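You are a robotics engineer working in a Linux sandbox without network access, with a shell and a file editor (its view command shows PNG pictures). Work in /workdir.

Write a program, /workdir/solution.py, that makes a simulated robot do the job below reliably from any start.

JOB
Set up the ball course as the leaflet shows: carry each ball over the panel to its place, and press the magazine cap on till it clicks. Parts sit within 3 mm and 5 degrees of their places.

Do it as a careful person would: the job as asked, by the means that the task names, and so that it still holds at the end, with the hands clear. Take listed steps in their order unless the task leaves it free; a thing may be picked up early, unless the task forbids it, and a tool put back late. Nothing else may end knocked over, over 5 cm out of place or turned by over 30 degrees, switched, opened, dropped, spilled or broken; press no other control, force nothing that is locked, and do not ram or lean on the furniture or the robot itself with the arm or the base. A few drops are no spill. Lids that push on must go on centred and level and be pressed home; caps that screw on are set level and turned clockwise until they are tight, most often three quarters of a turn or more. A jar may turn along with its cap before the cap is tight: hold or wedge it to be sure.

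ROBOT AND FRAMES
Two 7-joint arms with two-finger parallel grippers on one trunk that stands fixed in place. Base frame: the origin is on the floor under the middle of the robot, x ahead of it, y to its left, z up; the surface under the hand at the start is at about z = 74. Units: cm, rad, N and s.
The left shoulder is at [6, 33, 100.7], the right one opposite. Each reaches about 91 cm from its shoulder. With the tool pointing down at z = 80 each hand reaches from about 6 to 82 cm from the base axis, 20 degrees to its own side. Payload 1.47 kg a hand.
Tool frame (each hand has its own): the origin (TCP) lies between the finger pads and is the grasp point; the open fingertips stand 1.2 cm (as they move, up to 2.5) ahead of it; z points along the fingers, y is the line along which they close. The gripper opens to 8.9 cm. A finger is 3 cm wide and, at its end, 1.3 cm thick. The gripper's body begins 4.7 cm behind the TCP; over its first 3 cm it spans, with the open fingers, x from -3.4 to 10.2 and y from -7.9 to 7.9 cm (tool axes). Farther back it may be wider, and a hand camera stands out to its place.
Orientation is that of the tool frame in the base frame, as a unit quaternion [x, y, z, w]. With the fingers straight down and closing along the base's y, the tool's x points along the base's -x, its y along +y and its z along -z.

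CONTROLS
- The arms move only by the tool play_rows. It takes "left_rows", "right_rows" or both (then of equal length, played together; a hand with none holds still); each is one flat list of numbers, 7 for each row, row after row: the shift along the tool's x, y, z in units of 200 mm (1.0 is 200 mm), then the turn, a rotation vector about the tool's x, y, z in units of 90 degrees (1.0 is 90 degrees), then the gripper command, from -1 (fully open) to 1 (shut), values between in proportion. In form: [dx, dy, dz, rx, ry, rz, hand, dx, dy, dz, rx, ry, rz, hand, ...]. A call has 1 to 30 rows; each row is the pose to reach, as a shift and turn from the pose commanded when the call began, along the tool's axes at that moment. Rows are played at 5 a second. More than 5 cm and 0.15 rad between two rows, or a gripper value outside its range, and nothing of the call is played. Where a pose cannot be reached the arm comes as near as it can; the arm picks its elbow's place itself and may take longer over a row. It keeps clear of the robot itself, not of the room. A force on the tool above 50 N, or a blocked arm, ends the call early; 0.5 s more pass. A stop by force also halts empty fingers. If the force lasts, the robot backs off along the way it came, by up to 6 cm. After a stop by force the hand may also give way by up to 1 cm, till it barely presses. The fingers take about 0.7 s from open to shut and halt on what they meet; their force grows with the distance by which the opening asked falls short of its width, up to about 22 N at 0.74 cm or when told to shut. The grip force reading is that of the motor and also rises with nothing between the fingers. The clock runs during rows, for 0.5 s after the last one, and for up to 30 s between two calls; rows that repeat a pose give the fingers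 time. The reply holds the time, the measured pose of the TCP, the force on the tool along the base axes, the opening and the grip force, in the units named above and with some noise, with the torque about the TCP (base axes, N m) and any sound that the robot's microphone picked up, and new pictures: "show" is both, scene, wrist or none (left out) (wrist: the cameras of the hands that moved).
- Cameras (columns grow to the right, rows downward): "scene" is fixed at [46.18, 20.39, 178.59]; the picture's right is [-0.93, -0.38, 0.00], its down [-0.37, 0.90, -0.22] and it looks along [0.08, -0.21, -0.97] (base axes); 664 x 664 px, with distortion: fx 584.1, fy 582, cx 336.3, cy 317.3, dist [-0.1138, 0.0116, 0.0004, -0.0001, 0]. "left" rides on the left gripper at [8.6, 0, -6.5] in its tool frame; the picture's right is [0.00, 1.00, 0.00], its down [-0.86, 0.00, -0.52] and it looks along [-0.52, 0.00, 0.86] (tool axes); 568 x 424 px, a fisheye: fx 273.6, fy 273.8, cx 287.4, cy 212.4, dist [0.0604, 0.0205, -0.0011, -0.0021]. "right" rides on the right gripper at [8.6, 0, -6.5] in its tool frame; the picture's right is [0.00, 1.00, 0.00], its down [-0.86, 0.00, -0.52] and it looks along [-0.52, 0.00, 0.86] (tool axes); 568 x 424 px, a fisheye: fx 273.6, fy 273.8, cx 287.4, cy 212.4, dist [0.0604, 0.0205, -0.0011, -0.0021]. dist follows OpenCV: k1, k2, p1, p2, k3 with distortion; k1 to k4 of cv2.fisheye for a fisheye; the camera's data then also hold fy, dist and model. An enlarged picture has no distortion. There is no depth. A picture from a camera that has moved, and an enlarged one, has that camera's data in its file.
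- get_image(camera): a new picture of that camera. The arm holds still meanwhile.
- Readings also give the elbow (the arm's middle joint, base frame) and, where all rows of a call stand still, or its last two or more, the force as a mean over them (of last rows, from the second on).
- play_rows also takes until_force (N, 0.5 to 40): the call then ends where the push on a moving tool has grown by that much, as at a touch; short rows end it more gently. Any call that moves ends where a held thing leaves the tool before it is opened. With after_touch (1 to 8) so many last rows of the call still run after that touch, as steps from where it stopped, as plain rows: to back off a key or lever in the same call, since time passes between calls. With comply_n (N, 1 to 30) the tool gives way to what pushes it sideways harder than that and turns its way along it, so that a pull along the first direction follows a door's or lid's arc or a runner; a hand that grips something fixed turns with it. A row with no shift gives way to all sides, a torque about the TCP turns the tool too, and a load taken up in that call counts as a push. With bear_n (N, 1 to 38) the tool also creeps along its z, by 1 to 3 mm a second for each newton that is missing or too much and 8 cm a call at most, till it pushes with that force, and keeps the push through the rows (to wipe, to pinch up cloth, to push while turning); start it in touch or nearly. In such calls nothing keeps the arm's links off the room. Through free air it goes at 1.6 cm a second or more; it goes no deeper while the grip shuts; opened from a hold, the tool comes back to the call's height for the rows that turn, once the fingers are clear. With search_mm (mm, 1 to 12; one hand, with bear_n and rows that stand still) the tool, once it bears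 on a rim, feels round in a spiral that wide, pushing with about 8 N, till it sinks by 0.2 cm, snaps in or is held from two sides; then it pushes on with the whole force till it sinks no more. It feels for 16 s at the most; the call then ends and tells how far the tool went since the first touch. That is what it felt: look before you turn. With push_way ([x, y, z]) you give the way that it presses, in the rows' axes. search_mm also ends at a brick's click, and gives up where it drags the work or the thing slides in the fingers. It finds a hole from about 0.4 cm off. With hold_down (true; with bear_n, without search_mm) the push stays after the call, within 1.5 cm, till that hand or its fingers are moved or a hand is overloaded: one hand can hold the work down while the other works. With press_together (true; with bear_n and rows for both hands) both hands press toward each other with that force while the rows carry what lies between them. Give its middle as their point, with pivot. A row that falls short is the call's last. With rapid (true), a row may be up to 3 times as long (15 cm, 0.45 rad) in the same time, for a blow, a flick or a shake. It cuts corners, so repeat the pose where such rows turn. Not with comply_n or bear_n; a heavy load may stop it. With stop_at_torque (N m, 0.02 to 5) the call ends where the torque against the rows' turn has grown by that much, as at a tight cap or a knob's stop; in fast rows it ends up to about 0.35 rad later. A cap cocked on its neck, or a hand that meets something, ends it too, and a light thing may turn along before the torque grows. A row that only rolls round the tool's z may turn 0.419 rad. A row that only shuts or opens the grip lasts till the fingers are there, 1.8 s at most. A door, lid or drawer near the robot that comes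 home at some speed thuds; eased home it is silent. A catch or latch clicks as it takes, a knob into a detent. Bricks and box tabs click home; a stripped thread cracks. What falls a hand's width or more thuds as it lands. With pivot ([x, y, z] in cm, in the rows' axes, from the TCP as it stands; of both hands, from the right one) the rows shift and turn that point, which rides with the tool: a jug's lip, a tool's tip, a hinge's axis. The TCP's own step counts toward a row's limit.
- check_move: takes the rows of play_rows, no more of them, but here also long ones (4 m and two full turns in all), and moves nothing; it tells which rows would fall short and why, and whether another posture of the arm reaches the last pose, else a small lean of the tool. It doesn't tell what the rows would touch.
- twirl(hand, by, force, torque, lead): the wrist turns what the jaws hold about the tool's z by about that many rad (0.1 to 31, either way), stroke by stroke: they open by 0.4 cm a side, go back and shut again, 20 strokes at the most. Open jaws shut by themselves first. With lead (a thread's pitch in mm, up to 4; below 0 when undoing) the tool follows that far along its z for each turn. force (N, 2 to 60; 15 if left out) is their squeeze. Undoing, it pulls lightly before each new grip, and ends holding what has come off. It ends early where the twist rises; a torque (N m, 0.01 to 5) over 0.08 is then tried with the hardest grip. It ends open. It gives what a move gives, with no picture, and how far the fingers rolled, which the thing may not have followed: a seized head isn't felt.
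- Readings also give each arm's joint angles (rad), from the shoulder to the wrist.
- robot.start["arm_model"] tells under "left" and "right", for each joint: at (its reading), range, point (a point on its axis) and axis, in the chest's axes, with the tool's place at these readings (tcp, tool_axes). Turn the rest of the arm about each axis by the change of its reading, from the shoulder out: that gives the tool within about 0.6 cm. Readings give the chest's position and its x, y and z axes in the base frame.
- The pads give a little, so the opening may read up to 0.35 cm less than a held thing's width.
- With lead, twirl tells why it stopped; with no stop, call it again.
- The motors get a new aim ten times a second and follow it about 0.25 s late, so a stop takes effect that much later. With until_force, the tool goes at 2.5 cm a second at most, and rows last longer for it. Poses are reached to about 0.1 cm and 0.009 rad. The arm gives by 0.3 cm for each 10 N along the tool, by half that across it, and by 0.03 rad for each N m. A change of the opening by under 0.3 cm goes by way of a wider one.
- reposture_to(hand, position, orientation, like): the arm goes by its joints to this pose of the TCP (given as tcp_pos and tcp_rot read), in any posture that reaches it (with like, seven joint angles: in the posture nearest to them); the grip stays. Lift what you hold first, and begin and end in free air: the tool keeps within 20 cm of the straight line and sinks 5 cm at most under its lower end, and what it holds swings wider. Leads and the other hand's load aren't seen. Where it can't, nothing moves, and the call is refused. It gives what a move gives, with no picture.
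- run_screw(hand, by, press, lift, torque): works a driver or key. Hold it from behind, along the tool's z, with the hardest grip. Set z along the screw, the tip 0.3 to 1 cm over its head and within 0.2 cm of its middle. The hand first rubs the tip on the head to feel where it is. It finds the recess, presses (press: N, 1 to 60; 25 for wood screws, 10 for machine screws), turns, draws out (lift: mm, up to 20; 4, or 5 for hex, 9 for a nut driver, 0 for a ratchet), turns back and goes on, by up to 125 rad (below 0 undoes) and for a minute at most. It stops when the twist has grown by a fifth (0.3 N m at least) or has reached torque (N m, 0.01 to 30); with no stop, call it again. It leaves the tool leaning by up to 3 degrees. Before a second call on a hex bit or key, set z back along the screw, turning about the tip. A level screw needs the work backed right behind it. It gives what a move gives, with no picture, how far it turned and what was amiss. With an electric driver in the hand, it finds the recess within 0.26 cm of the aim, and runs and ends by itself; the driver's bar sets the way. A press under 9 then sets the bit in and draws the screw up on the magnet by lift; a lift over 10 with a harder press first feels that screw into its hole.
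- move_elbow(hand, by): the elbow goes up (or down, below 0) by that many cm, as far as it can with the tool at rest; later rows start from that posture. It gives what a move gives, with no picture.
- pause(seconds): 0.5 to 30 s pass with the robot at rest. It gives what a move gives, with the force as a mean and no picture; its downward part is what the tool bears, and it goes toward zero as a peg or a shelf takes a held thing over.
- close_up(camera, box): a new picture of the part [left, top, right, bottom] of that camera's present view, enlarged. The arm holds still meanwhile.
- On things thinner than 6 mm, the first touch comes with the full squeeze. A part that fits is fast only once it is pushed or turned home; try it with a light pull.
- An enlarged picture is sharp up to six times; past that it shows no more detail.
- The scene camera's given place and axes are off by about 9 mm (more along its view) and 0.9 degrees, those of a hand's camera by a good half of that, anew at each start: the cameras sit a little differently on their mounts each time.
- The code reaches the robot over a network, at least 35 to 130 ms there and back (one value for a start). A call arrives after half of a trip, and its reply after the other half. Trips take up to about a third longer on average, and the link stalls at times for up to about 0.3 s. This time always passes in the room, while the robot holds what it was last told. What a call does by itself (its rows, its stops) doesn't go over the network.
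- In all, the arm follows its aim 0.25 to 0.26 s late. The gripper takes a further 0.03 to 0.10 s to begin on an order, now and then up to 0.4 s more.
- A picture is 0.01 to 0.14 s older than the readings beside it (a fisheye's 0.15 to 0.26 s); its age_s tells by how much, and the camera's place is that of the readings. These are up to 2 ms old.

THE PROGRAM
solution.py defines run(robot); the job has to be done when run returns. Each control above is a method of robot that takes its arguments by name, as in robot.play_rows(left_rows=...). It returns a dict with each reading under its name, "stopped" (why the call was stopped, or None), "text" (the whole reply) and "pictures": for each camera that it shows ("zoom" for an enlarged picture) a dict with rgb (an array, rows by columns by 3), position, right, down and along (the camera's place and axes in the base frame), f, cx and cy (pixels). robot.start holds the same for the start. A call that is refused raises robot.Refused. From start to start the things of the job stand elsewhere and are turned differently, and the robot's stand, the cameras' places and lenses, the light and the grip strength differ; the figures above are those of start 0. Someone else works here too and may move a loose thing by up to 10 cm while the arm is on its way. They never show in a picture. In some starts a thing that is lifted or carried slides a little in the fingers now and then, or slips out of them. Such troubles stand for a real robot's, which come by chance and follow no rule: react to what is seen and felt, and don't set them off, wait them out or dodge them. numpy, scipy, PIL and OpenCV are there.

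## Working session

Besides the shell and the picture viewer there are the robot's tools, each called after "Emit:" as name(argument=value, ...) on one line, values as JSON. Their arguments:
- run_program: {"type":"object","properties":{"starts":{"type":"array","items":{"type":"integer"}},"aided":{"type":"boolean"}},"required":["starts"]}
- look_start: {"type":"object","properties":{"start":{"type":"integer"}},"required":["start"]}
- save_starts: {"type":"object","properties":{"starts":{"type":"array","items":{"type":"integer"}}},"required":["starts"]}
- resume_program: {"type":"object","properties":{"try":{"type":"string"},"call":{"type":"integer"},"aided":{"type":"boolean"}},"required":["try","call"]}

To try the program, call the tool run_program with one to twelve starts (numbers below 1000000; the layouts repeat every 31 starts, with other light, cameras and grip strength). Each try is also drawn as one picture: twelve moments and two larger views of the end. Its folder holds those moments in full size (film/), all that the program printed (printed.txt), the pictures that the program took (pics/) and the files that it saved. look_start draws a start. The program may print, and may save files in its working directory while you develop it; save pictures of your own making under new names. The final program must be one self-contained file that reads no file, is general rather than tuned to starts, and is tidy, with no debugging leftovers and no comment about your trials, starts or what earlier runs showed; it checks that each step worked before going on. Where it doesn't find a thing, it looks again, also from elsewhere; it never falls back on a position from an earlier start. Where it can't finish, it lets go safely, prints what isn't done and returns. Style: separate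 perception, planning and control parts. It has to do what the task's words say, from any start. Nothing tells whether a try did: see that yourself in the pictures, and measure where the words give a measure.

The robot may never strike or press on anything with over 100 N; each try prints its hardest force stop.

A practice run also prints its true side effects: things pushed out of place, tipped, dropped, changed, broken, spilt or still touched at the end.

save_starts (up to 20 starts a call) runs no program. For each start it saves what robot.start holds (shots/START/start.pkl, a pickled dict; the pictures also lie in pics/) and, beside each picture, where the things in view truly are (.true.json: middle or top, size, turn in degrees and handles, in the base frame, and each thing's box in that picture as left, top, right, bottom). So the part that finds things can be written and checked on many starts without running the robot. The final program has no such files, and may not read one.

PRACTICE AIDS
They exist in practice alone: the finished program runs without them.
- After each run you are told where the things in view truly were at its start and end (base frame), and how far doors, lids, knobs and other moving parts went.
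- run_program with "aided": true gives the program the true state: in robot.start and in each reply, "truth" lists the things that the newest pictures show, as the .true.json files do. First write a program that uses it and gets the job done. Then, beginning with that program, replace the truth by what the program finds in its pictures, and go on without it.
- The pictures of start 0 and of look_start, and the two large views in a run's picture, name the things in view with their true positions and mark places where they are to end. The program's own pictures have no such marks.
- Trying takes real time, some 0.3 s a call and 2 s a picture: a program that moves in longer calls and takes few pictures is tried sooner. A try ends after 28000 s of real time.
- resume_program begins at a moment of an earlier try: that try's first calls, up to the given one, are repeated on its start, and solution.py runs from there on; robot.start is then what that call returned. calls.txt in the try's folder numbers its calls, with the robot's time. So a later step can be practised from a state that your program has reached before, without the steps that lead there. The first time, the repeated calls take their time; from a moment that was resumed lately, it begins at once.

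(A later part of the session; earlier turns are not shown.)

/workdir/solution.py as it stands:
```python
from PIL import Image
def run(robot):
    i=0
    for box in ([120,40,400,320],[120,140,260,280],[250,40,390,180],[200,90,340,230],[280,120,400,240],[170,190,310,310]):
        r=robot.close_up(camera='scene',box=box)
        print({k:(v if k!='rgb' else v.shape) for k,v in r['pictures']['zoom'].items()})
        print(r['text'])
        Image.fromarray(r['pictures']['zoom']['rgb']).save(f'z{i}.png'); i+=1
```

View /workdir/v/leaf.png

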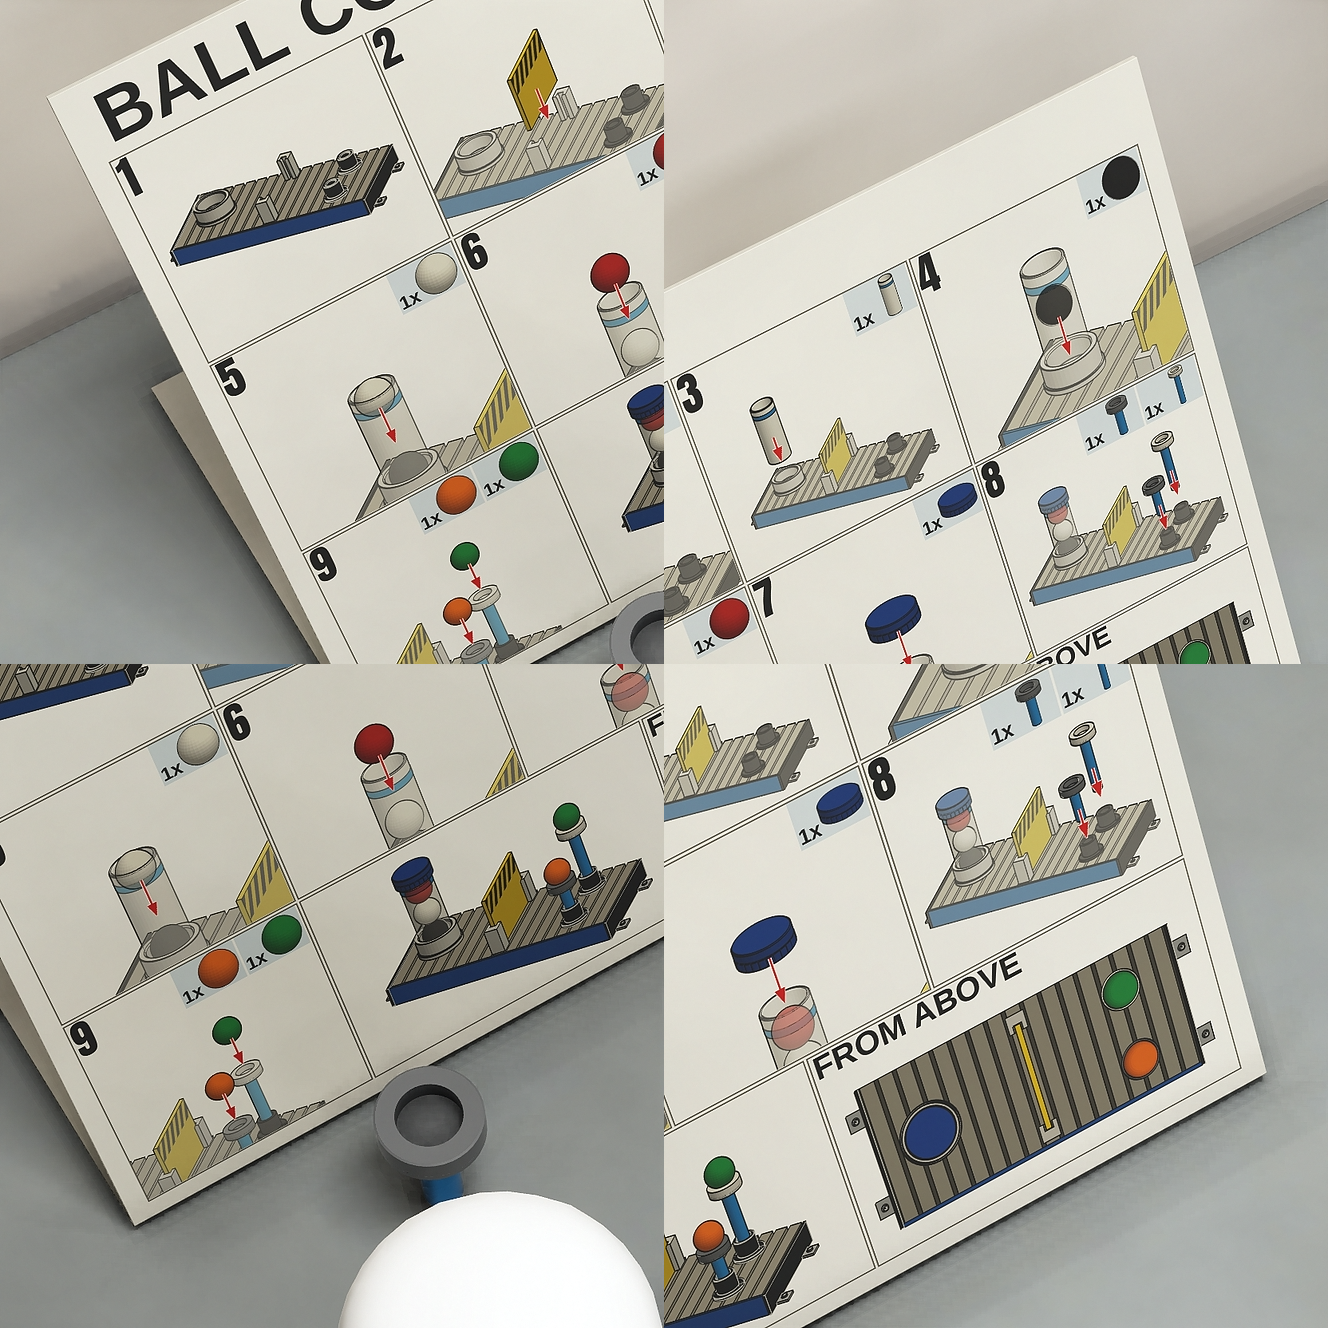

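```bash
cd /workdir; python3 -c "
from PIL import Image
import pickle
for k in range(0,6):
    W=Image.new('RGB',(664*3,664*2))
    for i in range(6):
        s=k*6+i
        if s<31:
            d=pickle.load(open(f'shots/{s}/start.pkl','rb'))
            W.paste(Image.fromarray(d['pictures']['scene']['rgb']),((i%3)*664,(i//3)*664))
    W.save(f'v/m{k}.png')
for s in range(31):
    d=pickle.load(open(f'shots/{s}/start.pkl','rb'))
    p=d['pictures']
    print(s,d['left_tcp_pos'],d['left_tcp_rot'],d['right_tcp_pos'],d['right_tcp_rot'],p['scene']['position'],p['scene']['f'],p['scene']['rgb'].shape,p['left']['f'],p['left']['rgb'].shape,p['left']['model'],d['chest position'])
"

```

```text
0 [42.66, 17.95, 103.36] [0.0, 1.0, 0.0, 0.0] [42.84, -26.77, 107.49] [0.0, 1.0, 0.0, 0.0] [ 46.18  20.39 178.59] 584.1 (664, 664, 3) 273.6 (424, 568, 3) fisheye [-0.01, 0.02, 100.7]
1 [45.35, 9.19, 102.72] [0.0, 1.0, 0.0, 0.0] [42.8, -35.15, 105.11] [0.0, 1.0, 0.0, 0.0] [ 13.13  20.6  210.13] 818.9 (664, 664, 3) 273.6 (424, 568, 3) fisheye [0.01, -0.0, 100.72]
2 [44.73, 11.89, 101.89] [0.0, 1.0, 0.0, 0.0] [39.88, -29.37, 104.76] [0.0, 1.0, 0.0, 0.0] [ 38.22   7.34 185.45] 529.1 (664, 664, 3) 273.6 (424, 568, 3) fisheye [-0.01, 0.01, 100.7]
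3 [38.55, 6.79, 109.86] [0.0, 1.0, 0.0, 0.0] [42.25, -32.62, 101.87] [-0.001, 1.0, 0.0, 0.0] [ 13.62  16.66 214.76] 818.9 (664, 664, 3) 273.6 (424, 568, 3) fisheye [0.01, -0.02, 100.7]
4 [42.95, 17.24, 102.7] [0.0, 1.0, 0.0, 0.0] [41.14, -21.19, 102.39] [0.0, 1.0, 0.0, 0.0] [ 41.48 -35.36 178.22] 585.4 (664, 664, 3) 273.6 (424, 568, 3) fisheye [0.02, -0.0, 100.71]
5 [38.78, 5.46, 108.5] [-0.001, 1.0, 0.0, 0.0] [38.11, -26.21, 108.19] [-0.001, 1.0, 0.0, 0.0] [ 26.34  65.83 143.53] 589.9 (664, 664, 3) 273.6 (424, 568, 3) fisheye [0.01, -0.01, 100.7]
6 [41.92, 19.62, 107.44] [0.0, 1.0, 0.0, 0.0] [40.62, -22.21, 106.78] [0.0, 1.0, 0.0, 0.0] [  0.42 -14.1  211.9 ] 774.4 (664, 664, 3) 273.6 (424, 568, 3) fisheye [0.01, 0.0, 100.71]
7 [46.28, 1.08, 101.05] [0.0, 1.0, 0.0, 0.0] [42.14, -39.5, 107.48] [0.0, 1.0, 0.0, 0.0] [ 20.03   1.56 215.08] 812.6 (664, 664, 3) 273.6 (424, 568, 3) fisheye [-0.0, 0.0, 100.7]
8 [44.15, 13.9, 102.54] [0.0, 1.0, 0.0, 0.0] [42.53, -32.23, 100.93] [-0.001, 1.0, 0.0, 0.001] [ 33.22 -11.81 179.68] 512.9 (664, 664, 3) 273.6 (424, 568, 3) fisheye [0.0, 0.01, 100.71]
9 [42.5, 18.31, 106.32] [0.0, 1.0, 0.0, 0.0] [37.21, -12.17, 110.37] [0.0, 1.0, 0.0, 0.0] [ 26.56 -11.32 183.  ] 582.9 (664, 664, 3) 273.6 (424, 568, 3) fisheye [-0.0, 0.02, 100.7]
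10 [43.74, 15.11, 104.37] [0.0, 1.0, 0.0, 0.0] [41.18, -21.15, 105.67] [0.0, 1.0, 0.0, 0.0] [ 23.     7.61 180.18] 541.0 (664, 664, 3) 273.6 (424, 568, 3) fisheye [-0.01, -0.0, 100.68]
11 [40.69, 22.11, 109.3] [0.0, 1.0, 0.0, 0.001] [38.11, -8.99, 108.9] [0.0, 1.0, 0.0, 0.0] [ 35.48 -14.76 182.64] 578.9 (664, 664, 3) 273.6 (424, 568, 3) fisheye [0.01, -0.0, 100.7]
12 [46.97, 24.95, 101.52] [-0.001, 1.0, 0.0, 0.0] [43.73, -15.2, 107.13] [0.0, 1.0, 0.0, 0.001] [ 39.66  36.08 177.07] 529.9 (664, 664, 3) 273.6 (424, 568, 3) fisheye [0.01, -0.01, 100.71]
13 [45.09, 10.41, 103.63] [0.0, 1.0, 0.0, 0.0] [40.89, -21.65, 104.09] [0.0, 1.0, 0.0, 0.0] [ 37.04 -19.42 182.44] 609.7 (664, 664, 3) 273.6 (424, 568, 3) fisheye [0.01, -0.0, 100.71]
14 [42.3, 18.76, 107.31] [0.0, 1.0, 0.0, 0.0] [36.88, -13.23, 109.86] [0.0, 1.0, 0.0, 0.0] [ 26.36  18.33 176.33] 635.8 (664, 664, 3) 273.6 (424, 568, 3) fisheye [0.01, -0.01, 100.7]
15 [36.24, 14.8, 109.28] [0.0, 1.0, 0.0, 0.0] [36.13, -15.13, 110.17] [0.0, 1.0, 0.0, 0.0] [ 36.91  27.69 180.59] 527.6 (664, 664, 3) 273.6 (424, 568, 3) fisheye [0.0, 0.0, 100.7]
16 [43.67, 15.31, 101.18] [0.0, 1.0, 0.0, 0.0] [36.34, -14.61, 109.73] [0.0, 1.0, 0.0, 0.0] [ 19.5  -69.74 136.69] 601.8 (664, 664, 3) 273.6 (424, 568, 3) fisheye [-0.0, 0.0, 100.71]
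17 [43.08, 31.55, 102.45] [0.0, 1.0, 0.0, 0.0] [38.02, -9.34, 108.51] [0.0, 1.0, 0.0, 0.0] [ 17.13  -4.3  177.24] 632.4 (664, 664, 3) 273.6 (424, 568, 3) fisheye [-0.02, 0.0, 100.7]
18 [46.13, 3.75, 102.67] [-0.001, 1.0, 0.0, 0.0] [35.16, -30.08, 111.48] [0.0, 1.0, 0.0, 0.001] [ 14.1  -12.36 174.44] 644.4 (664, 664, 3) 273.6 (424, 568, 3) fisheye [0.0, -0.0, 100.7]
19 [43.71, 15.21, 102.23] [0.0, 1.0, 0.0, 0.0] [41.82, -19.81, 107.9] [0.0, 1.0, 0.0, 0.0] [ 34.42   8.81 186.52] 501.8 (664, 664, 3) 273.6 (424, 568, 3) fisheye [-0.01, 0.01, 100.7]
20 [37.71, 10.58, 106.43] [0.0, 1.0, 0.0, 0.0] [42.98, -17.18, 106.48] [0.0, 1.0, 0.0, 0.001] [ 29.15   2.9  185.48] 705.5 (664, 664, 3) 273.6 (424, 568, 3) fisheye [0.01, 0.0, 100.71]
21 [40.18, 22.97, 104.8] [0.0, 1.0, 0.0, 0.0] [36.6, -13.93, 108.96] [0.0, 1.0, 0.0, 0.0] [ 23.18  34.87 209.72] 763.6 (664, 664, 3) 273.6 (424, 568, 3) fisheye [0.01, 0.0, 100.7]
22 [46.19, 18.42, 106.85] [0.0, 1.0, 0.0, 0.0] [43.21, -16.56, 102.37] [0.0, 1.0, 0.0, 0.0] [ 17.54 -18.16 181.7 ] 678.7 (664, 664, 3) 273.6 (424, 568, 3) fisheye [-0.01, 0.01, 100.69]
23 [47.88, 31.44, 103.15] [-0.001, 1.0, 0.0, 0.0] [45.38, -9.21, 103.47] [0.0, 1.0, 0.0, 0.0] [  1.37  63.03 195.92] 731.2 (664, 664, 3) 273.6 (424, 568, 3) fisheye [-0.01, -0.01, 100.7]
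24 [44.0, 14.3, 101.46] [0.0, 1.0, 0.0, 0.0] [41.73, -20.05, 105.37] [0.0, 1.0, 0.0, 0.001] [ 11.95 -19.08 173.63] 619.8 (664, 664, 3) 273.6 (424, 568, 3) fisheye [0.01, -0.0, 100.73]
25 [38.09, 9.09, 108.66] [0.0, 1.0, 0.0, 0.0] [48.96, -26.52, 101.22] [0.0, 1.0, 0.0, 0.0] [ 39.16   6.03 182.49] 536.7 (664, 664, 3) 273.6 (424, 568, 3) fisheye [-0.0, -0.0, 100.71]
26 [43.73, 15.14, 102.02] [0.0, 1.0, 0.0, 0.0] [43.26, -16.48, 105.0] [0.0, 1.0, 0.0, 0.001] [ 28.43 -72.31 153.3 ] 743.8 (664, 664, 3) 273.6 (424, 568, 3) fisheye [-0.0, 0.01, 100.69]
27 [44.67, 67.18, 98.5] [0.0, 1.0, 0.0, 0.0] [36.87, -13.23, 107.35] [0.0, 1.0, 0.0, 0.0] [ 27.47  46.84 185.65] 691.4 (664, 664, 3) 273.6 (424, 568, 3) fisheye [0.0, -0.02, 100.71]
28 [37.23, 12.19, 109.82] [0.0, 1.0, 0.0, 0.0] [42.7, -17.81, 104.24] [0.0, 1.0, 0.0, 0.0] [ 35.34 -70.63 142.98] 576.1 (664, 664, 3) 273.6 (424, 568, 3) fisheye [0.01, 0.0, 100.69]
29 [43.5, 15.84, 103.13] [0.0, 1.0, 0.0, 0.0] [41.62, -20.24, 104.53] [0.0, 1.0, 0.0, 0.001] [ 16.86   8.07 182.91] 599.2 (664, 664, 3) 273.6 (424, 568, 3) fisheye [0.01, 0.01, 100.71]
30 [39.87, 23.51, 109.05] [0.0, 1.0, 0.0, 0.001] [44.44, -12.94, 100.59] [0.0, 1.0, 0.0, 0.0] [ 40.2   14.31 177.44] 578.6 (664, 664, 3) 273.6 (424, 568, 3) fisheye [-0.01, -0.01, 100.69]
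```

View /workdir/v/m1.png

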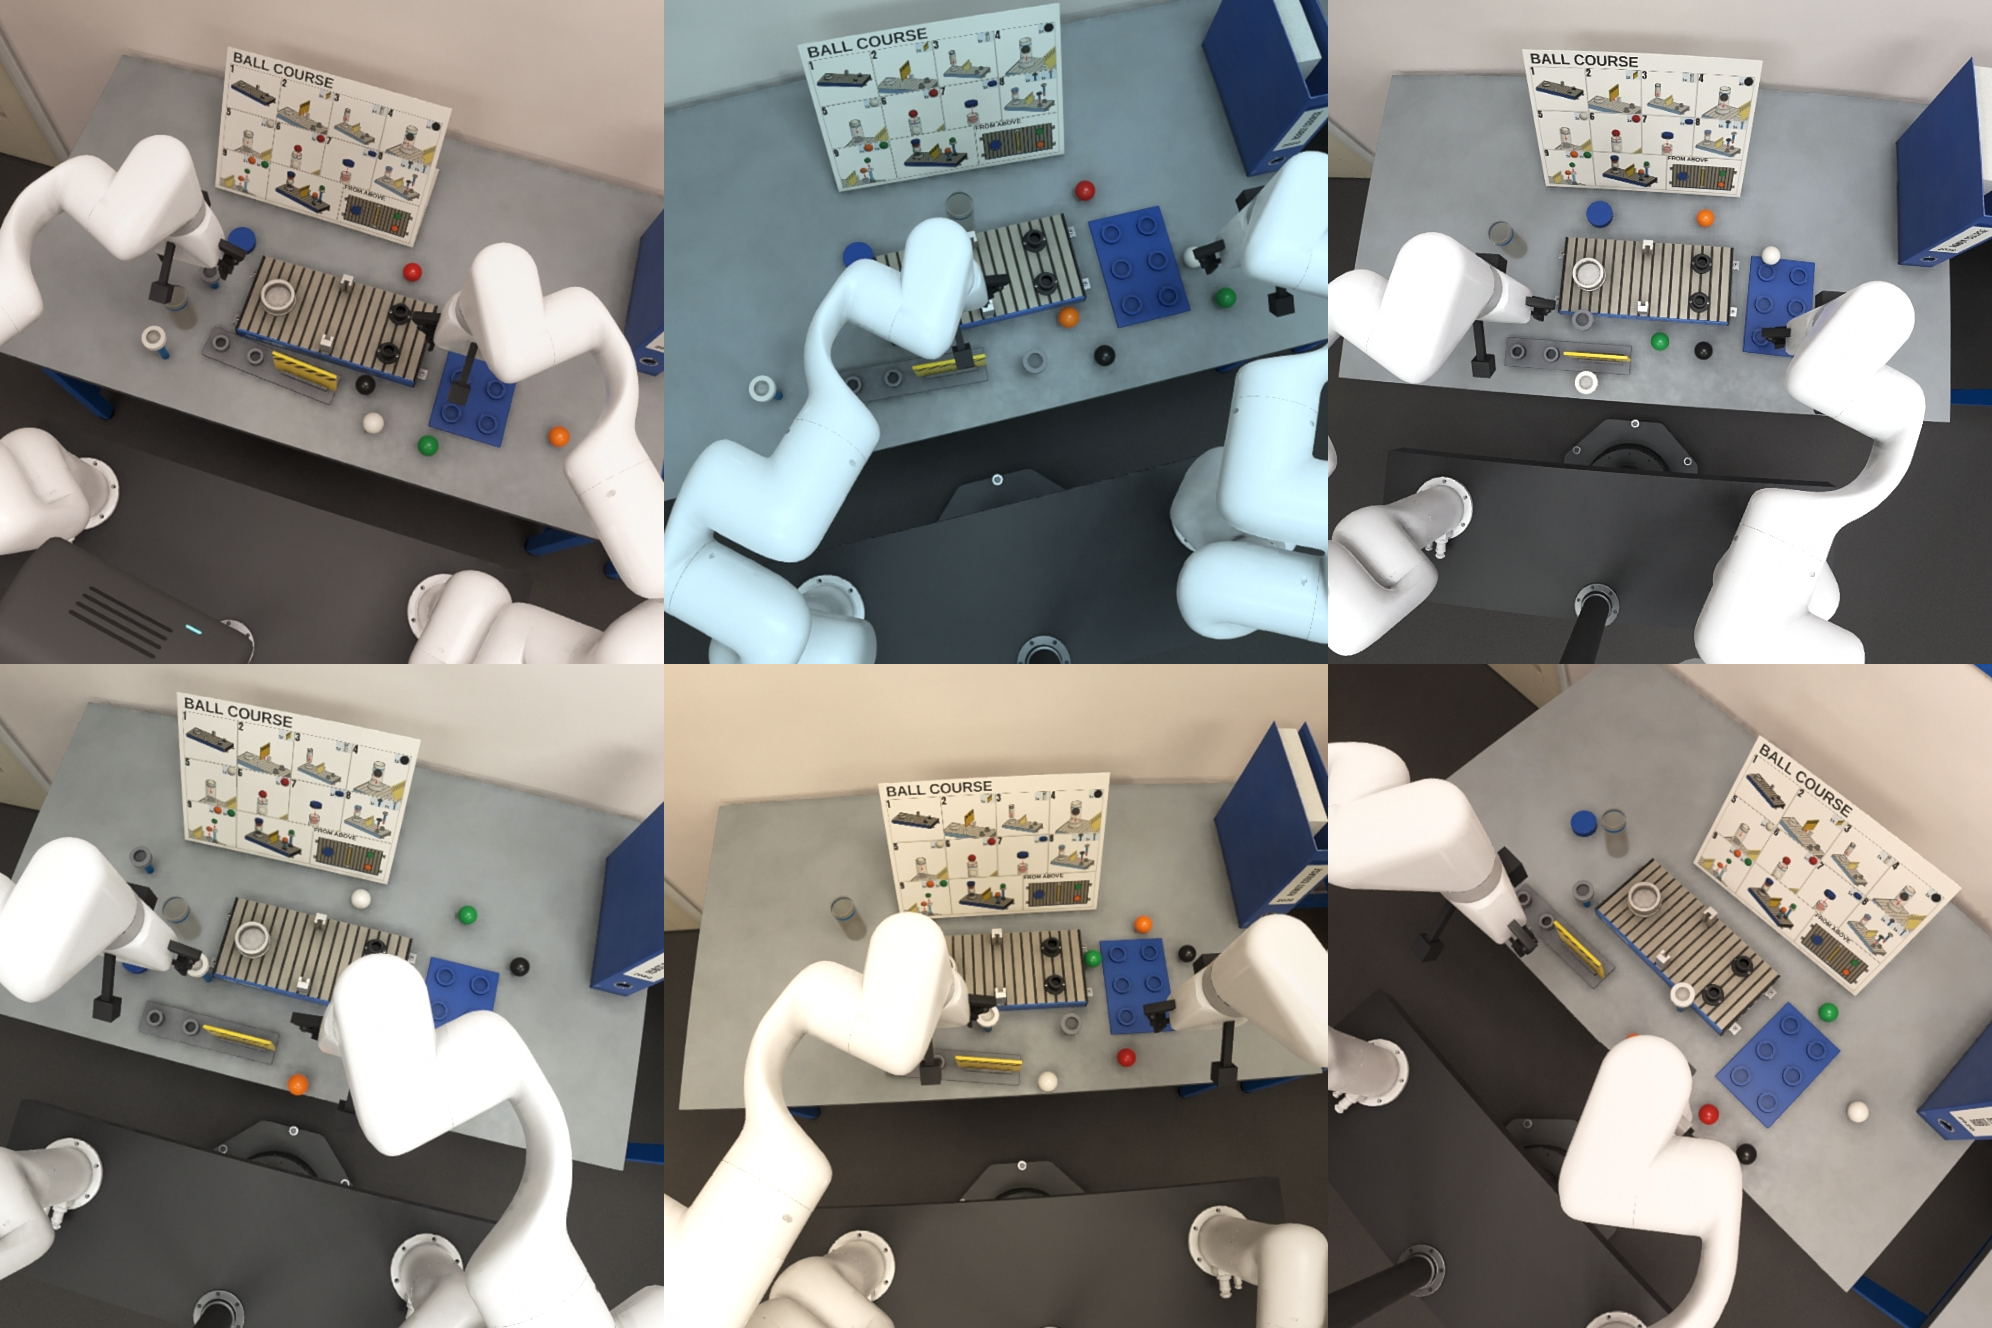

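Emit:
look_start(start=7)

```text
clock: 0.0
left_tcp_pos: [46.28, 1.08, 101.05]
left_tcp_rot: [0.0, 1.0, 0.0, 0.0]
left_ft_force: [0.0, 0.1, -0.5]
left_torque: [0.01, 0.03, -0.01]
left_opening: 8.88
left_gripper_force: 0.1
left_joint angles: [0.405, 0.129, 0.283, 1.766, -0.038, 1.251, -2.443]
left_elbow: [13.7, 28.15, 128.95]
right_tcp_pos: [42.14, -39.5, 107.48]
right_tcp_rot: [0.0, 1.0, 0.0, 0.0]
right_ft_force: [-0.5, -0.9, -0.2]
right_torque: [-0.03, 0.02, -0.05]
right_opening: 8.89
right_gripper_force: 0.1
right_joint angles: [-1.066, -0.522, 0.679, 2.093, 0.319, 1.475, 2.653]
right_elbow: [3.77, -21.86, 128.09]
chest position: [-0.0, 0.0, 100.7]
chest axes: [[1.0, 0.0, 0.0], [0.0, 1.0, 0.0], [0.0, 0.0, 1.0]]
pictures: runs/004_start7/pics/000_scene.png, runs/004_start7/pics/000_right.png, runs/004_start7/pics/000_left.png
```

View /workdir/runs/004_start7/pics/000_scene.png

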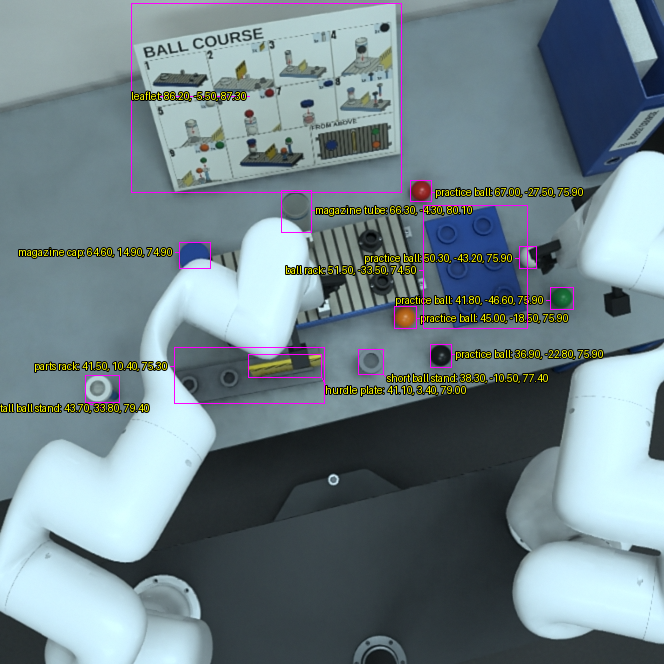

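View /workdir/runs/003_start1/film.png

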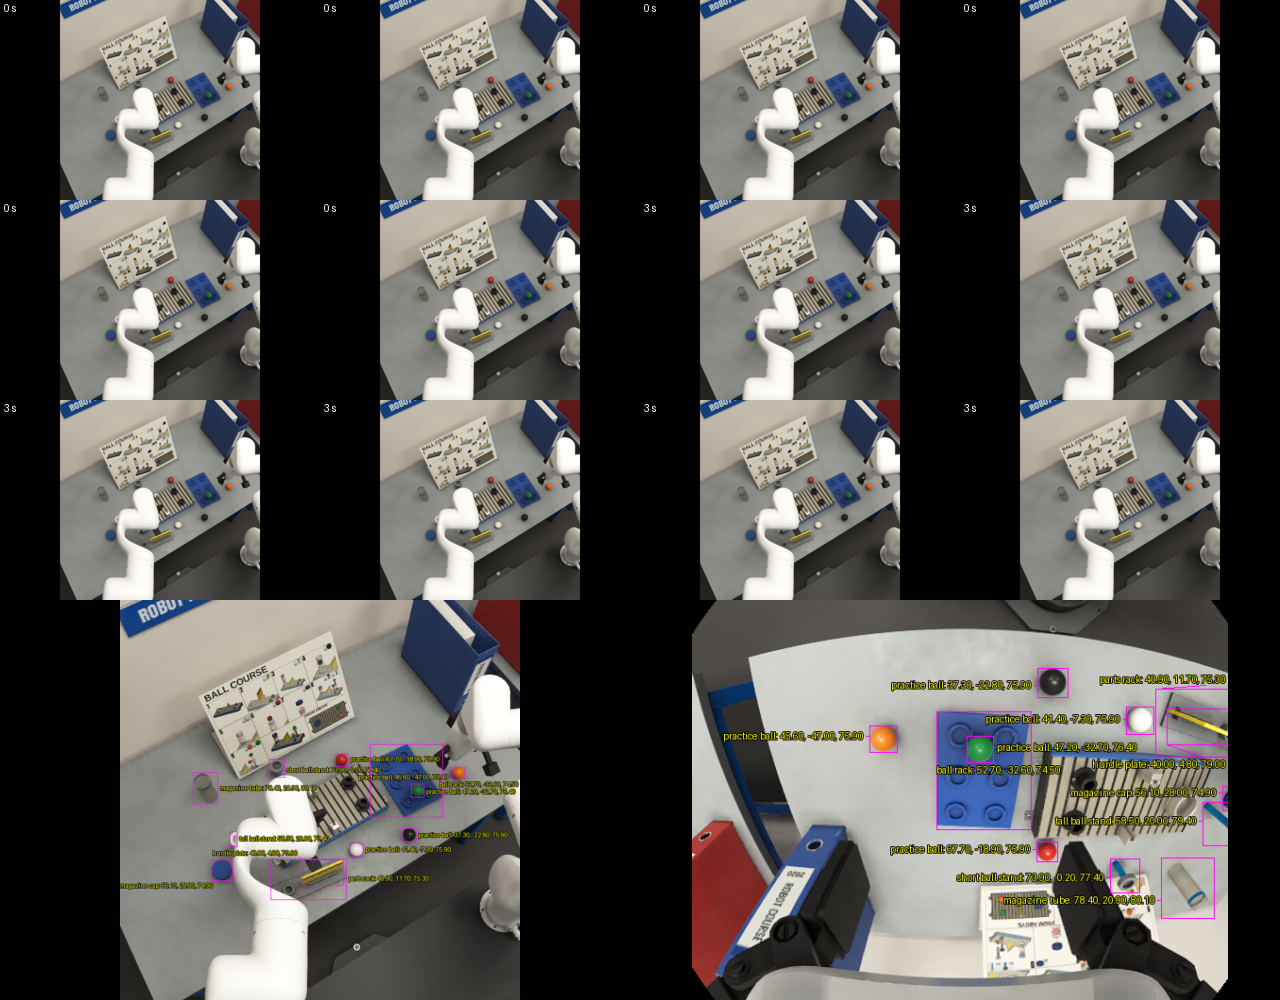

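```bash
cd /workdir; python3 - <<'E'
import json,glob,collections
N=collections.defaultdict(list)
for f in glob.glob('shots/*/pics/*.true.json'):
    d=json.load(open(f))
    for k in d:
        if k not in('time_s','things'): print(f,k)
    for t in d['things']:
        N[t['name']].append(t)
for k,v in N.items(): print(k,len(v),v[0], set(tuple(t['size']) for t in v), set(kk for t in v for kk in t))
E
```

```text
magazine tube 93 {'name': 'magazine tube', 'centre': [63.7, 25.3, 80.1], 'size': [4.7, 4.7, 12.2], 'yaw': -6.0, 'tilt': 0, 'foot_top_z': [74.0, 86.2], 'box': [163, 302, 201, 349]} {(4.7, 4.7, 12.2)} {'yaw', 'size', 'centre', 'tilt', 'foot_top_z', 'name', 'box'}
tall ball stand 93 {'name': 'tall ball stand', 'centre': [39.2, 36.6, 79.4], 'size': [4.2, 4.2, 10.8], 'yaw': 46.0, 'tilt': 0, 'foot_top_z': [74.0, 84.8], 'box': [140, 464, 170, 492]} {(4.2, 4.2, 10.8)} {'yaw', 'size', 'centre', 'tilt', 'foot_top_z', 'name', 'box'}
short ball stand 93 {'name': 'short ball stand', 'centre': [45.6, -7.4, 77.4], 'size': [4.2, 4.2, 6.8], 'yaw': -132.0, 'tilt': 0, 'foot_top_z': [74.0, 80.8], 'box': [385, 348, 409, 373]} {(4.2, 4.2, 6.8)} {'yaw', 'size', 'centre', 'tilt', 'foot_top_z', 'name', 'box'}
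hurdle plate 93 {'name': 'hurdle plate', 'centre': [39.1, 19.6, 79.0], 'size': [12.0, 0.6, 8.5], 'yaw': -115.0, 'tilt': 0, 'foot_top_z': [74.8, 83.3], 'box': [236, 441, 295, 458]} {(12.0, 0.6, 8.5)} {'yaw', 'size', 'centre', 'tilt', 'foot_top_z', 'name', 'box'}
practice ball 465 {'name': 'practice ball', 'centre': [40.3, -30.0, 75.9], 'size': [3.8, 3.8, 3.8], 'yaw': 165.0, 'tilt': 0, 'foot_top_z': [74.0, 77.8], 'box': [512, 342, 533, 363]} {(3.8, 3.8, 3.8)} {'yaw', 'size', 'centre', 'tilt', 'foot_top_z', 'name', 'box'}
magazine cap 93 {'name': 'magazine cap', 'centre': [60.5, 41.7, 74.9], 'size': [5.5, 5.5, 1.8], 'yaw': -88.0, 'tilt': 0, 'foot_top_z': [74.0, 75.8], 'box': [87, 364, 121, 397]} {(5.5, 5.5, 1.8)} {'yaw', 'size', 'centre', 'tilt', 'foot_top_z', 'name', 'box'}
ball rack 93 {'name': 'ball rack', 'centre': [60.0, -22.0, 74.5], 'size': [13.6, 20.4, 1.1], 'yaw': -81.0, 'tilt': 0, 'foot_top_z': [74.0, 75.1], 'box': [381, 216, 499, 336]} {(13.6, 20.4, 1.1)} {'yaw', 'size', 'centre', 'tilt', 'foot_top_z', 'name', 'box'}
parts rack 93 {'name': 'parts rack', 'centre': [42.0, 25.9, 75.3], 'size': [26.0, 6.0, 2.6], 'yaw': -115.0, 'tilt': 0, 'foot_top_z': [74.0, 76.6], 'box': [143, 425, 297, 474]} {(26.0, 6.0, 2.6)} {'yaw', 'size', 'centre', 'tilt', 'foot_top_z', 'name', 'box'}
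ring binder 3 {'name': 'ring binder', 'centre': [77.5, -52.0, 89.9], 'size': [7.8, 28.5, 31.8], 'yaw': -90.0, 'tilt': 0, 'foot_top_z': [74.0, 105.8], 'box': [497, -19, 654, 217]} {(7.8, 28.5, 31.8)} {'yaw', 'size', 'centre', 'tilt', 'foot_top_z', 'name', 'box'}
leaflet 12 {'name': 'leaflet', 'centre': [74.9, 10.2, 87.3], 'size': [42.0, 19.3, 26.5], 'yaw': -88.0, 'tilt': 0, 'foot_top_z': [74.0, 100.5], 'box': [315, 41, 615, 295]} {(42.0, 19.3, 26.5)} {'yaw', 'size', 'centre', 'tilt', 'foot_top_z', 'name', 'box'}
```

```bash
mkdir -p /workdir/dev; cd /workdir; cat > dev/lib0.py <<'E'
import numpy as np, pickle, os, time
from scipy.spatial.transform import Rotation as Rot
DOWN=np.array([[-1,0,0],[0,1,0],[0,0,-1.]])
def Rz(a): return Rot.from_euler('z',a,degrees=True).as_matrix()
def Ry(a): return Rot.from_euler('y',a,degrees=True).as_matrix()
def Rx(a): return Rot.from_euler('x',a,degrees=True).as_matrix()
class Dev:
    def __init__(s,robot):
        s.r=robot; s.last=dict(robot.start); s.grip={'left':-1,'right':-1}; s.n=0; s.log=[]
    def upd(s,r):
        s.last.update({k:v for k,v in r.items() if k!='pictures'}); return r
    def pose(s,h):
        return np.array(s.last[h+'_tcp_pos']),Rot.from_quat(s.last[h+'_tcp_rot']).as_matrix()
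    def move(s,h,p=None,R=None,g=None,step=4.0,rstep=0.13,hold=0,**kw):
        while True:
            p0,R0=s.pose(h)
            p=p0 if p is None else np.array(p,float); R=R0 if R is None else R
            if g is not None: s.grip[h]=g
            d=R0.T@(p-p0); w=Rot.from_matrix(R0.T@R).as_rotvec()
            n=max(1,int(np.ceil(max(np.linalg.norm(d)/step,np.linalg.norm(w)/rstep))))
            rows=[]
            for i in range(1,min(n,30-hold)+1):
                rows+=list(d*i/n/20)+list(w*i/n/(np.pi/2))+[s.grip[h]]
            rows+=rows[-7:]*hold
            r=s.upd(s.r.play_rows(**{h+'_rows':[float(x) for x in rows]},**kw))
            if n<=30-hold or r['stopped']: return r
    def go(s,h,p=None,R=None,g=None):
        r=s.move(h,p,R,g)
        if not r['stopped']: r=s.move(h,p,R)
        return r
    def snap(s,cam,tag,box=None):
        r=s.r.get_image(camera=cam) if box is None else s.r.close_up(camera=cam,box=[int(round(b)) for b in box])
        pic=r['pictures'][cam if box is None else 'zoom']
        s.log.append(dict(tag=tag,cam=cam,zoom=box,pic=pic,state={k:v for k,v in s.last.items() if k not in('pictures','arm_model')},truth=r.get('truth')))
        return pic
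    def save(s):
        pickle.dump(s.log,open('log.pkl','wb'))
def cam_look(target,direction,dist,yaw=0):
    """tool pose so that the camera looks at target"""
    pass
def project(pic,P):
    P=np.atleast_2d(P)-pic['position']
    x,y,z=P@pic['right'],P@pic['down'],P@pic['along']
    d=pic.get('dist'); fy=pic.get('fy',pic['f'])
    if d is None: u,v=x/z,y/z
    elif pic['model']=='fisheye':
        r=np.hypot(x,y)+1e-12; t=np.arctan2(r,z); t2=t*t
        k=t*(1+t2*(d[0]+t2*(d[1]+t2*(d[2]+t2*d[3]))))/r
        u,v=x*k,y*k
    else:
        a,b=x/z,y/z; r2=a*a+b*b; k=1+r2*(d[0]+r2*(d[1]+r2*d[4]))
        u=a*k+2*d[2]*a*b+d[3]*(r2+2*a*a); v=b*k+d[2]*(r2+2*b*b)+2*d[3]*a*b
    return np.stack([pic['cx']+pic['f']*u,pic['cy']+fy*v],-1)
E
cat > dev/e1.py <<'E'
def run(robot):
    D=Dev(robot)
    print(os.getcwd(),os.path.exists('/workdir/dev'))
    print(robot.start.get('truth'))
    t=time.time()
    r=D.go('right',[40,-40,105],DOWN); print(r['text'],time.time()-t)
    C=np.array([66,0,77.])
    for i,(yaw,tilt,dist) in enumerate([(0,31,35),(0,0,30),(-60,0,30),(50,0,30),(-90,20,30),(0,-20,28)]):
        R=Rz(yaw)@Ry(tilt)@DOWN
        along=R@np.array([-.517,0,.856]); cam=C-along*dist
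        p=cam-R@np.array([8.6,0,-6.5])
        t=time.time()
        r=D.go('left',p,R)
        print(i,p,r['text'],time.time()-t)
        t=time.time()
        pic=D.snap('left',f'v{i}')
        print('pic',time.time()-t)
        for j,P in enumerate([[65,11.5,77],[66,0,77],[66,-11.5,77]]):
            u,v=project(pic,P)[0]
            h=75
            z=D.snap('left',f'v{i}z{j}',[u-h,v-h,u+h,v+h])
        print({k:(v if k!='rgb' else v.shape) for k,v in z.items()})
    D.save()
E
cat dev/lib0.py dev/e1.py > solution.py
```

```text
(no output)
```

Emit:
run_program(starts=[0], aided=true)

```text
start 0: the program ran to its end; ended at 25 s after 38 calls; force stops 0; side effects: none; picture: runs/005_start0/film.png
truly, at the start (base frame, cm): magazine tube middle [66.1, 31.1, 80.1], turned -91.0 degrees; tall ball stand middle [53.0, 34.3, 79.4], turned -29.0 degrees; short ball stand middle [53.6, 22.7, 75.5], turned 85.0 degrees; hurdle plate middle [47.5, 8.4, 79.0], turned -89.0 degrees; practice ball middle [47.4, -15.9, 75.9], turned 104.0 degrees; practice ball middle [83.4, -13.8, 75.9], turned -177.0 degrees; practice ball middle [54.9, -17.2, 75.9], turned 60.0 degrees; practice ball middle [48.0, -4.2, 75.9], turned 62.0 degrees; practice ball middle [60.7, -44.3, 75.9], turned 19.0 degrees; magazine cap middle [82.0, 22.3, 74.9], turned 174.0 degrees; parts rack middle [47.3, 15.4, 75.3], turned -89.0 degrees; ball rack middle [61.5, -28.5, 74.5], turned -90.0 degrees
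truly, at the end (base frame, cm): magazine tube middle [66.1, 31.1, 80.1], turned -91.0 degrees; tall ball stand middle [53.0, 34.3, 79.4], turned -29.0 degrees; short ball stand middle [53.6, 22.7, 75.5], turned 85.0 degrees; hurdle plate middle [47.5, 8.4, 79.0], turned -89.0 degrees; practice ball middle [47.4, -15.9, 75.9], turned 104.0 degrees; practice ball middle [83.4, -13.8, 75.9], turned -177.0 degrees; practice ball middle [54.9, -17.2, 75.9], turned 60.0 degrees; practice ball middle [48.0, -4.2, 75.9], turned 62.0 degrees; practice ball middle [60.7, -44.3, 75.9], turned 19.0 degrees; magazine cap middle [82.0, 22.3, 74.9], turned 174.0 degrees; parts rack middle [47.3, 15.4, 75.3], turned -89.0 degrees; ball rack middle [61.5, -28.5, 74.5], turned -90.0 degrees; leaflet middle [99.2, -0.2, 87.3], turned -87.0 degrees
.5535, 0.6537, 0.5162]), 'along': array([ 0.3311,  0.396 , -0.8565]), 'f': 860.2, 'cx': 578.6, 'cy': 574.9, 'age_s': 0.222, 'rgb': (568, 568, 3)}
4 [ 6.60000000e+01 -6.66703394e-02  9.73866637e+01] clock: 21.1
left_tcp_pos: [62.13, -4.35, 96.33]
left_tcp_rot: [-0.258, 0.966, 0.022, -0.02]
left_ft_force: [-0.2, 0.2, -0.2]
left_torque: [-0.02, -0.03, -0.04]
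left_opening: 8.87
left_gripper_force: 0.1
left_joint angles: [0.415, 1.271, 1.772, 0.337, -1.644, 1.977, -1.847]
left_elbow: [29.25, 16.93, 110.3]
left hand out of reach, approached as far as the arm can: row 1 (row 1: the arm is stretched; short by 0.3 cm and 0.105 rad)
right_tcp_pos: [40.04, -40.05, 104.99]
right_tcp_rot: [0.0, 1.0, 0.0, 0.0]
right_ft_force: [-0.3, 0.2, 0.5]
right_torque: [0.05, -0.04, 0.0]
right_opening: 8.9
right_gripper_force: 0.0
right_joint angles: [1.255, -1.026, -0.894, 2.164, -0.74, 1.728, -2.601]
right_elbow: [2.67, -56.3, 118.66]
left joints allow a turn about the tool's z of: [1.222, -4.887]
chest position: [-0.01, 0.02, 100.7]
chest axes: [[1.0, 0.0, 0.0], [0.0, 1.0, 0.0], [0.0, 0.0, 1.0]] 2.470893621444702
pic 1.7608497142791748
{'position': array([ 54.92,  -8.74, 103.06]), 'right': array([-0.4973,  0.866 ,  0.0526]), 'down': array([0.7673, 0.4107, 0.4924]), 'along': array([ 0.4048,  0.2853, -0.8688]), 'f': 855.0, 'cx': 622.4, 'cy': 488.3, 'age_s': 0.235, 'rgb': (568, 568, 3)}
5 [54.5039583   0.         91.40484034] clock: 24.4
left_tcp_pos: [54.49, -0.05, 91.46]
left_tcp_rot: [0.0, 0.985, 0.001, 0.175]
left_ft_force: [-0.8, -0.2, -0.4]
left_torque: [-0.01, -0.02, 0.01]
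left_opening: 8.87
left_gripper_force: 0.3
left_joint angles: [-0.391, 1.515, 1.874, 1.862, -1.787, 1.805, -1.731]
left_elbow: [34.81, 39.59, 103.91]
right_tcp_pos: [40.04, -40.05, 104.99]
right_tcp_rot: [0.0, 1.0, 0.0, 0.0]
right_ft_force: [-0.3, -0.1, 0.7]
right_torque: [-0.01, 0.0, -0.03]
right_opening: 8.9
right_gripper_force: 0.1
right_joint angles: [1.255, -1.026, -0.894, 2.164, -0.74, 1.728, -2.601]
right_elbow: [2.67, -56.3, 118.66]
left joints allow a turn about the tool's z of: [1.222, -4.887]
chest position: [-0.01, 0.02, 100.7]
chest axes: [[1.0, 0.0, 0.0], [0.0, 1.0, 0.0], [0.0, 0.0, 1.0]] 2.8835439682006836
pic 1.7303528785705566
{'position': array([4.409e+01, 5.000e-02, 9.459e+01]), 'right': array([-9.0e-04,  1.0e+00,  1.9e-03]), 'down': array([ 0.6255, -0.0009,  0.7802]), 'along': array([ 0.7802,  0.0018, -0.6255]), 'f': 863.7, 'cx': 673.5, 'cy': 285.3, 'age_s': 0.227, 'rgb': (568, 568, 3)}
```

```bash
cd /workdir; head -c 1500 runs/005_start0/printed.txt; grep -n "reach\|^[0-9] " runs/005_start0/printed.txt; cat > dev/mont.py <<'E'
import sys,pickle,numpy as np
from PIL import Image,ImageDraw
def mont(ims,out,cols=3,tags=None,scale=1):
    ims=[Image.fromarray(i) if isinstance(i,np.ndarray) else i for i in ims]
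    if scale!=1: ims=[i.resize((int(i.width*scale),int(i.height*scale)),Image.LANCZOS) for i in ims]
    w=max(i.width for i in ims);h=max(i.height for i in ims)
    W=Image.new('RGB',(w*cols,h*((len(ims)+cols-1)//cols)))
    for k,i in enumerate(ims):
        W.paste(i,((k%cols)*w,(k//cols)*h))
        if tags: ImageDraw.Draw(W).text(((k%cols)*w+3,(k//cols)*h+3),str(tags[k]),fill=(255,0,255))
    W.save(out)
if __name__=='__main__':
    L=pickle.load(open(sys.argv[1]+'/log.pkl','rb'))
    tags=sys.argv[2].split(',')
    E=[e for t in tags for e in L if e['tag']==t]
    mont([e['pic']['rgb'] for e in E],'/workdir/v/a.png',int(sys.argv[3]) if len(sys.argv)>3 else 3,[e['tag'] for e in E],float(sys.argv[4]) if len(sys.argv)>4 else 1)
E
python3 dev/mont.py runs/005_start0 v0z0,v0z1,v0z2,v1z0,v1z1,v1z2,v5z0,v5z1,v5z2
```

```text
/workdir/runs/005_start0 True
[{'name': 'magazine tube', 'centre': [66.1, 31.1, 80.1], 'size': [4.7, 4.7, 12.2], 'yaw': -91.0, 'tilt': 0, 'foot_top_z': [74.0, 86.2]}, {'name': 'tall ball stand', 'centre': [53.0, 34.3, 79.4], 'size': [4.2, 4.2, 10.8], 'yaw': -29.0, 'tilt': 0, 'foot_top_z': [74.0, 84.8]}, {'name': 'short ball stand', 'centre': [53.6, 22.7, 75.5], 'size': [4.2, 4.2, 6.8], 'yaw': 85.0, 'tilt': 77, 'foot_top_z': [72.0, 79.0]}, {'name': 'hurdle plate', 'centre': [47.5, 8.4, 79.0], 'size': [12.0, 0.6, 8.5], 'yaw': -89.0, 'tilt': 0, 'foot_top_z': [74.8, 83.3]}, {'name': 'practice ball', 'centre': [47.4, -15.9, 75.9], 'size': [3.8, 3.8, 3.8], 'yaw': 104.0, 'tilt': 0, 'foot_top_z': [74.0, 77.8]}, {'name': 'practice ball', 'centre': [83.4, -13.8, 75.9], 'size': [3.8, 3.8, 3.8], 'yaw': -177.0, 'tilt': 0, 'foot_top_z': [74.0, 77.8]}, {'name': 'practice ball', 'centre': [54.9, -17.2, 75.9], 'size': [3.8, 3.8, 3.8], 'yaw': 60.0, 'tilt': 0, 'foot_top_z':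 [74.0, 77.8]}, {'name': 'practice ball', 'centre': [48.0, -4.2, 75.9], 'size': [3.8, 3.8, 3.8], 'yaw': 62.0, 'tilt': 0, 'foot_top_z': [74.0, 77.8]}, {'name': 'practice ball', 'centre': [60.7, -44.3, 75.9], 'size': [3.8, 3.8, 3.8], 'yaw': 19.0, 'tilt': 0, 'foot_top_z': [74.0, 77.8]}, {'name': 'magazine cap', 'centre': [82.0, 22.3, 74.9], 'size': [5.5, 5.5, 1.8], 'yaw': 174.0, 'tilt': 0, 'foot_top_z': [74.0, 75.8]}, {'name': 'parts rack', 'centre': [47.3, 15.4, 75.3], 'size': [26.0, 6.0, 2.6], 'yaw': -89.0, 'tilt': 0, 'foot_to23:0 [ 69.94398972   0.         101.9994314 ] clock: 5.2
32:left hand out of reach, approached as far as the arm can: row 1 (row 1: the arm is stretched; short by 3.3 cm and 0.052 rad)
46:1 [59.09  0.   96.18] clock: 8.0
68:2 [62.545       5.98423554 96.18      ] clock: 13.5
77:left hand out of reach, approached as far as the arm can: row 1 (row 1: joint 7 at its end (1 is at the shoulder); short by 1.0 cm and 0.122 rad)
91:3 [61.55833762 -5.2933671  96.18      ] clock: 18.3
113:4 [ 6.60000000e+01 -6.66703394e-02  9.73866637e+01] clock: 21.1
122:left hand out of reach, approached as far as the arm can: row 1 (row 1: the arm is stretched; short by 0.3 cm and 0.105 rad)
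136:5 [54.5039583   0.         91.40484034] clock: 24.4
```

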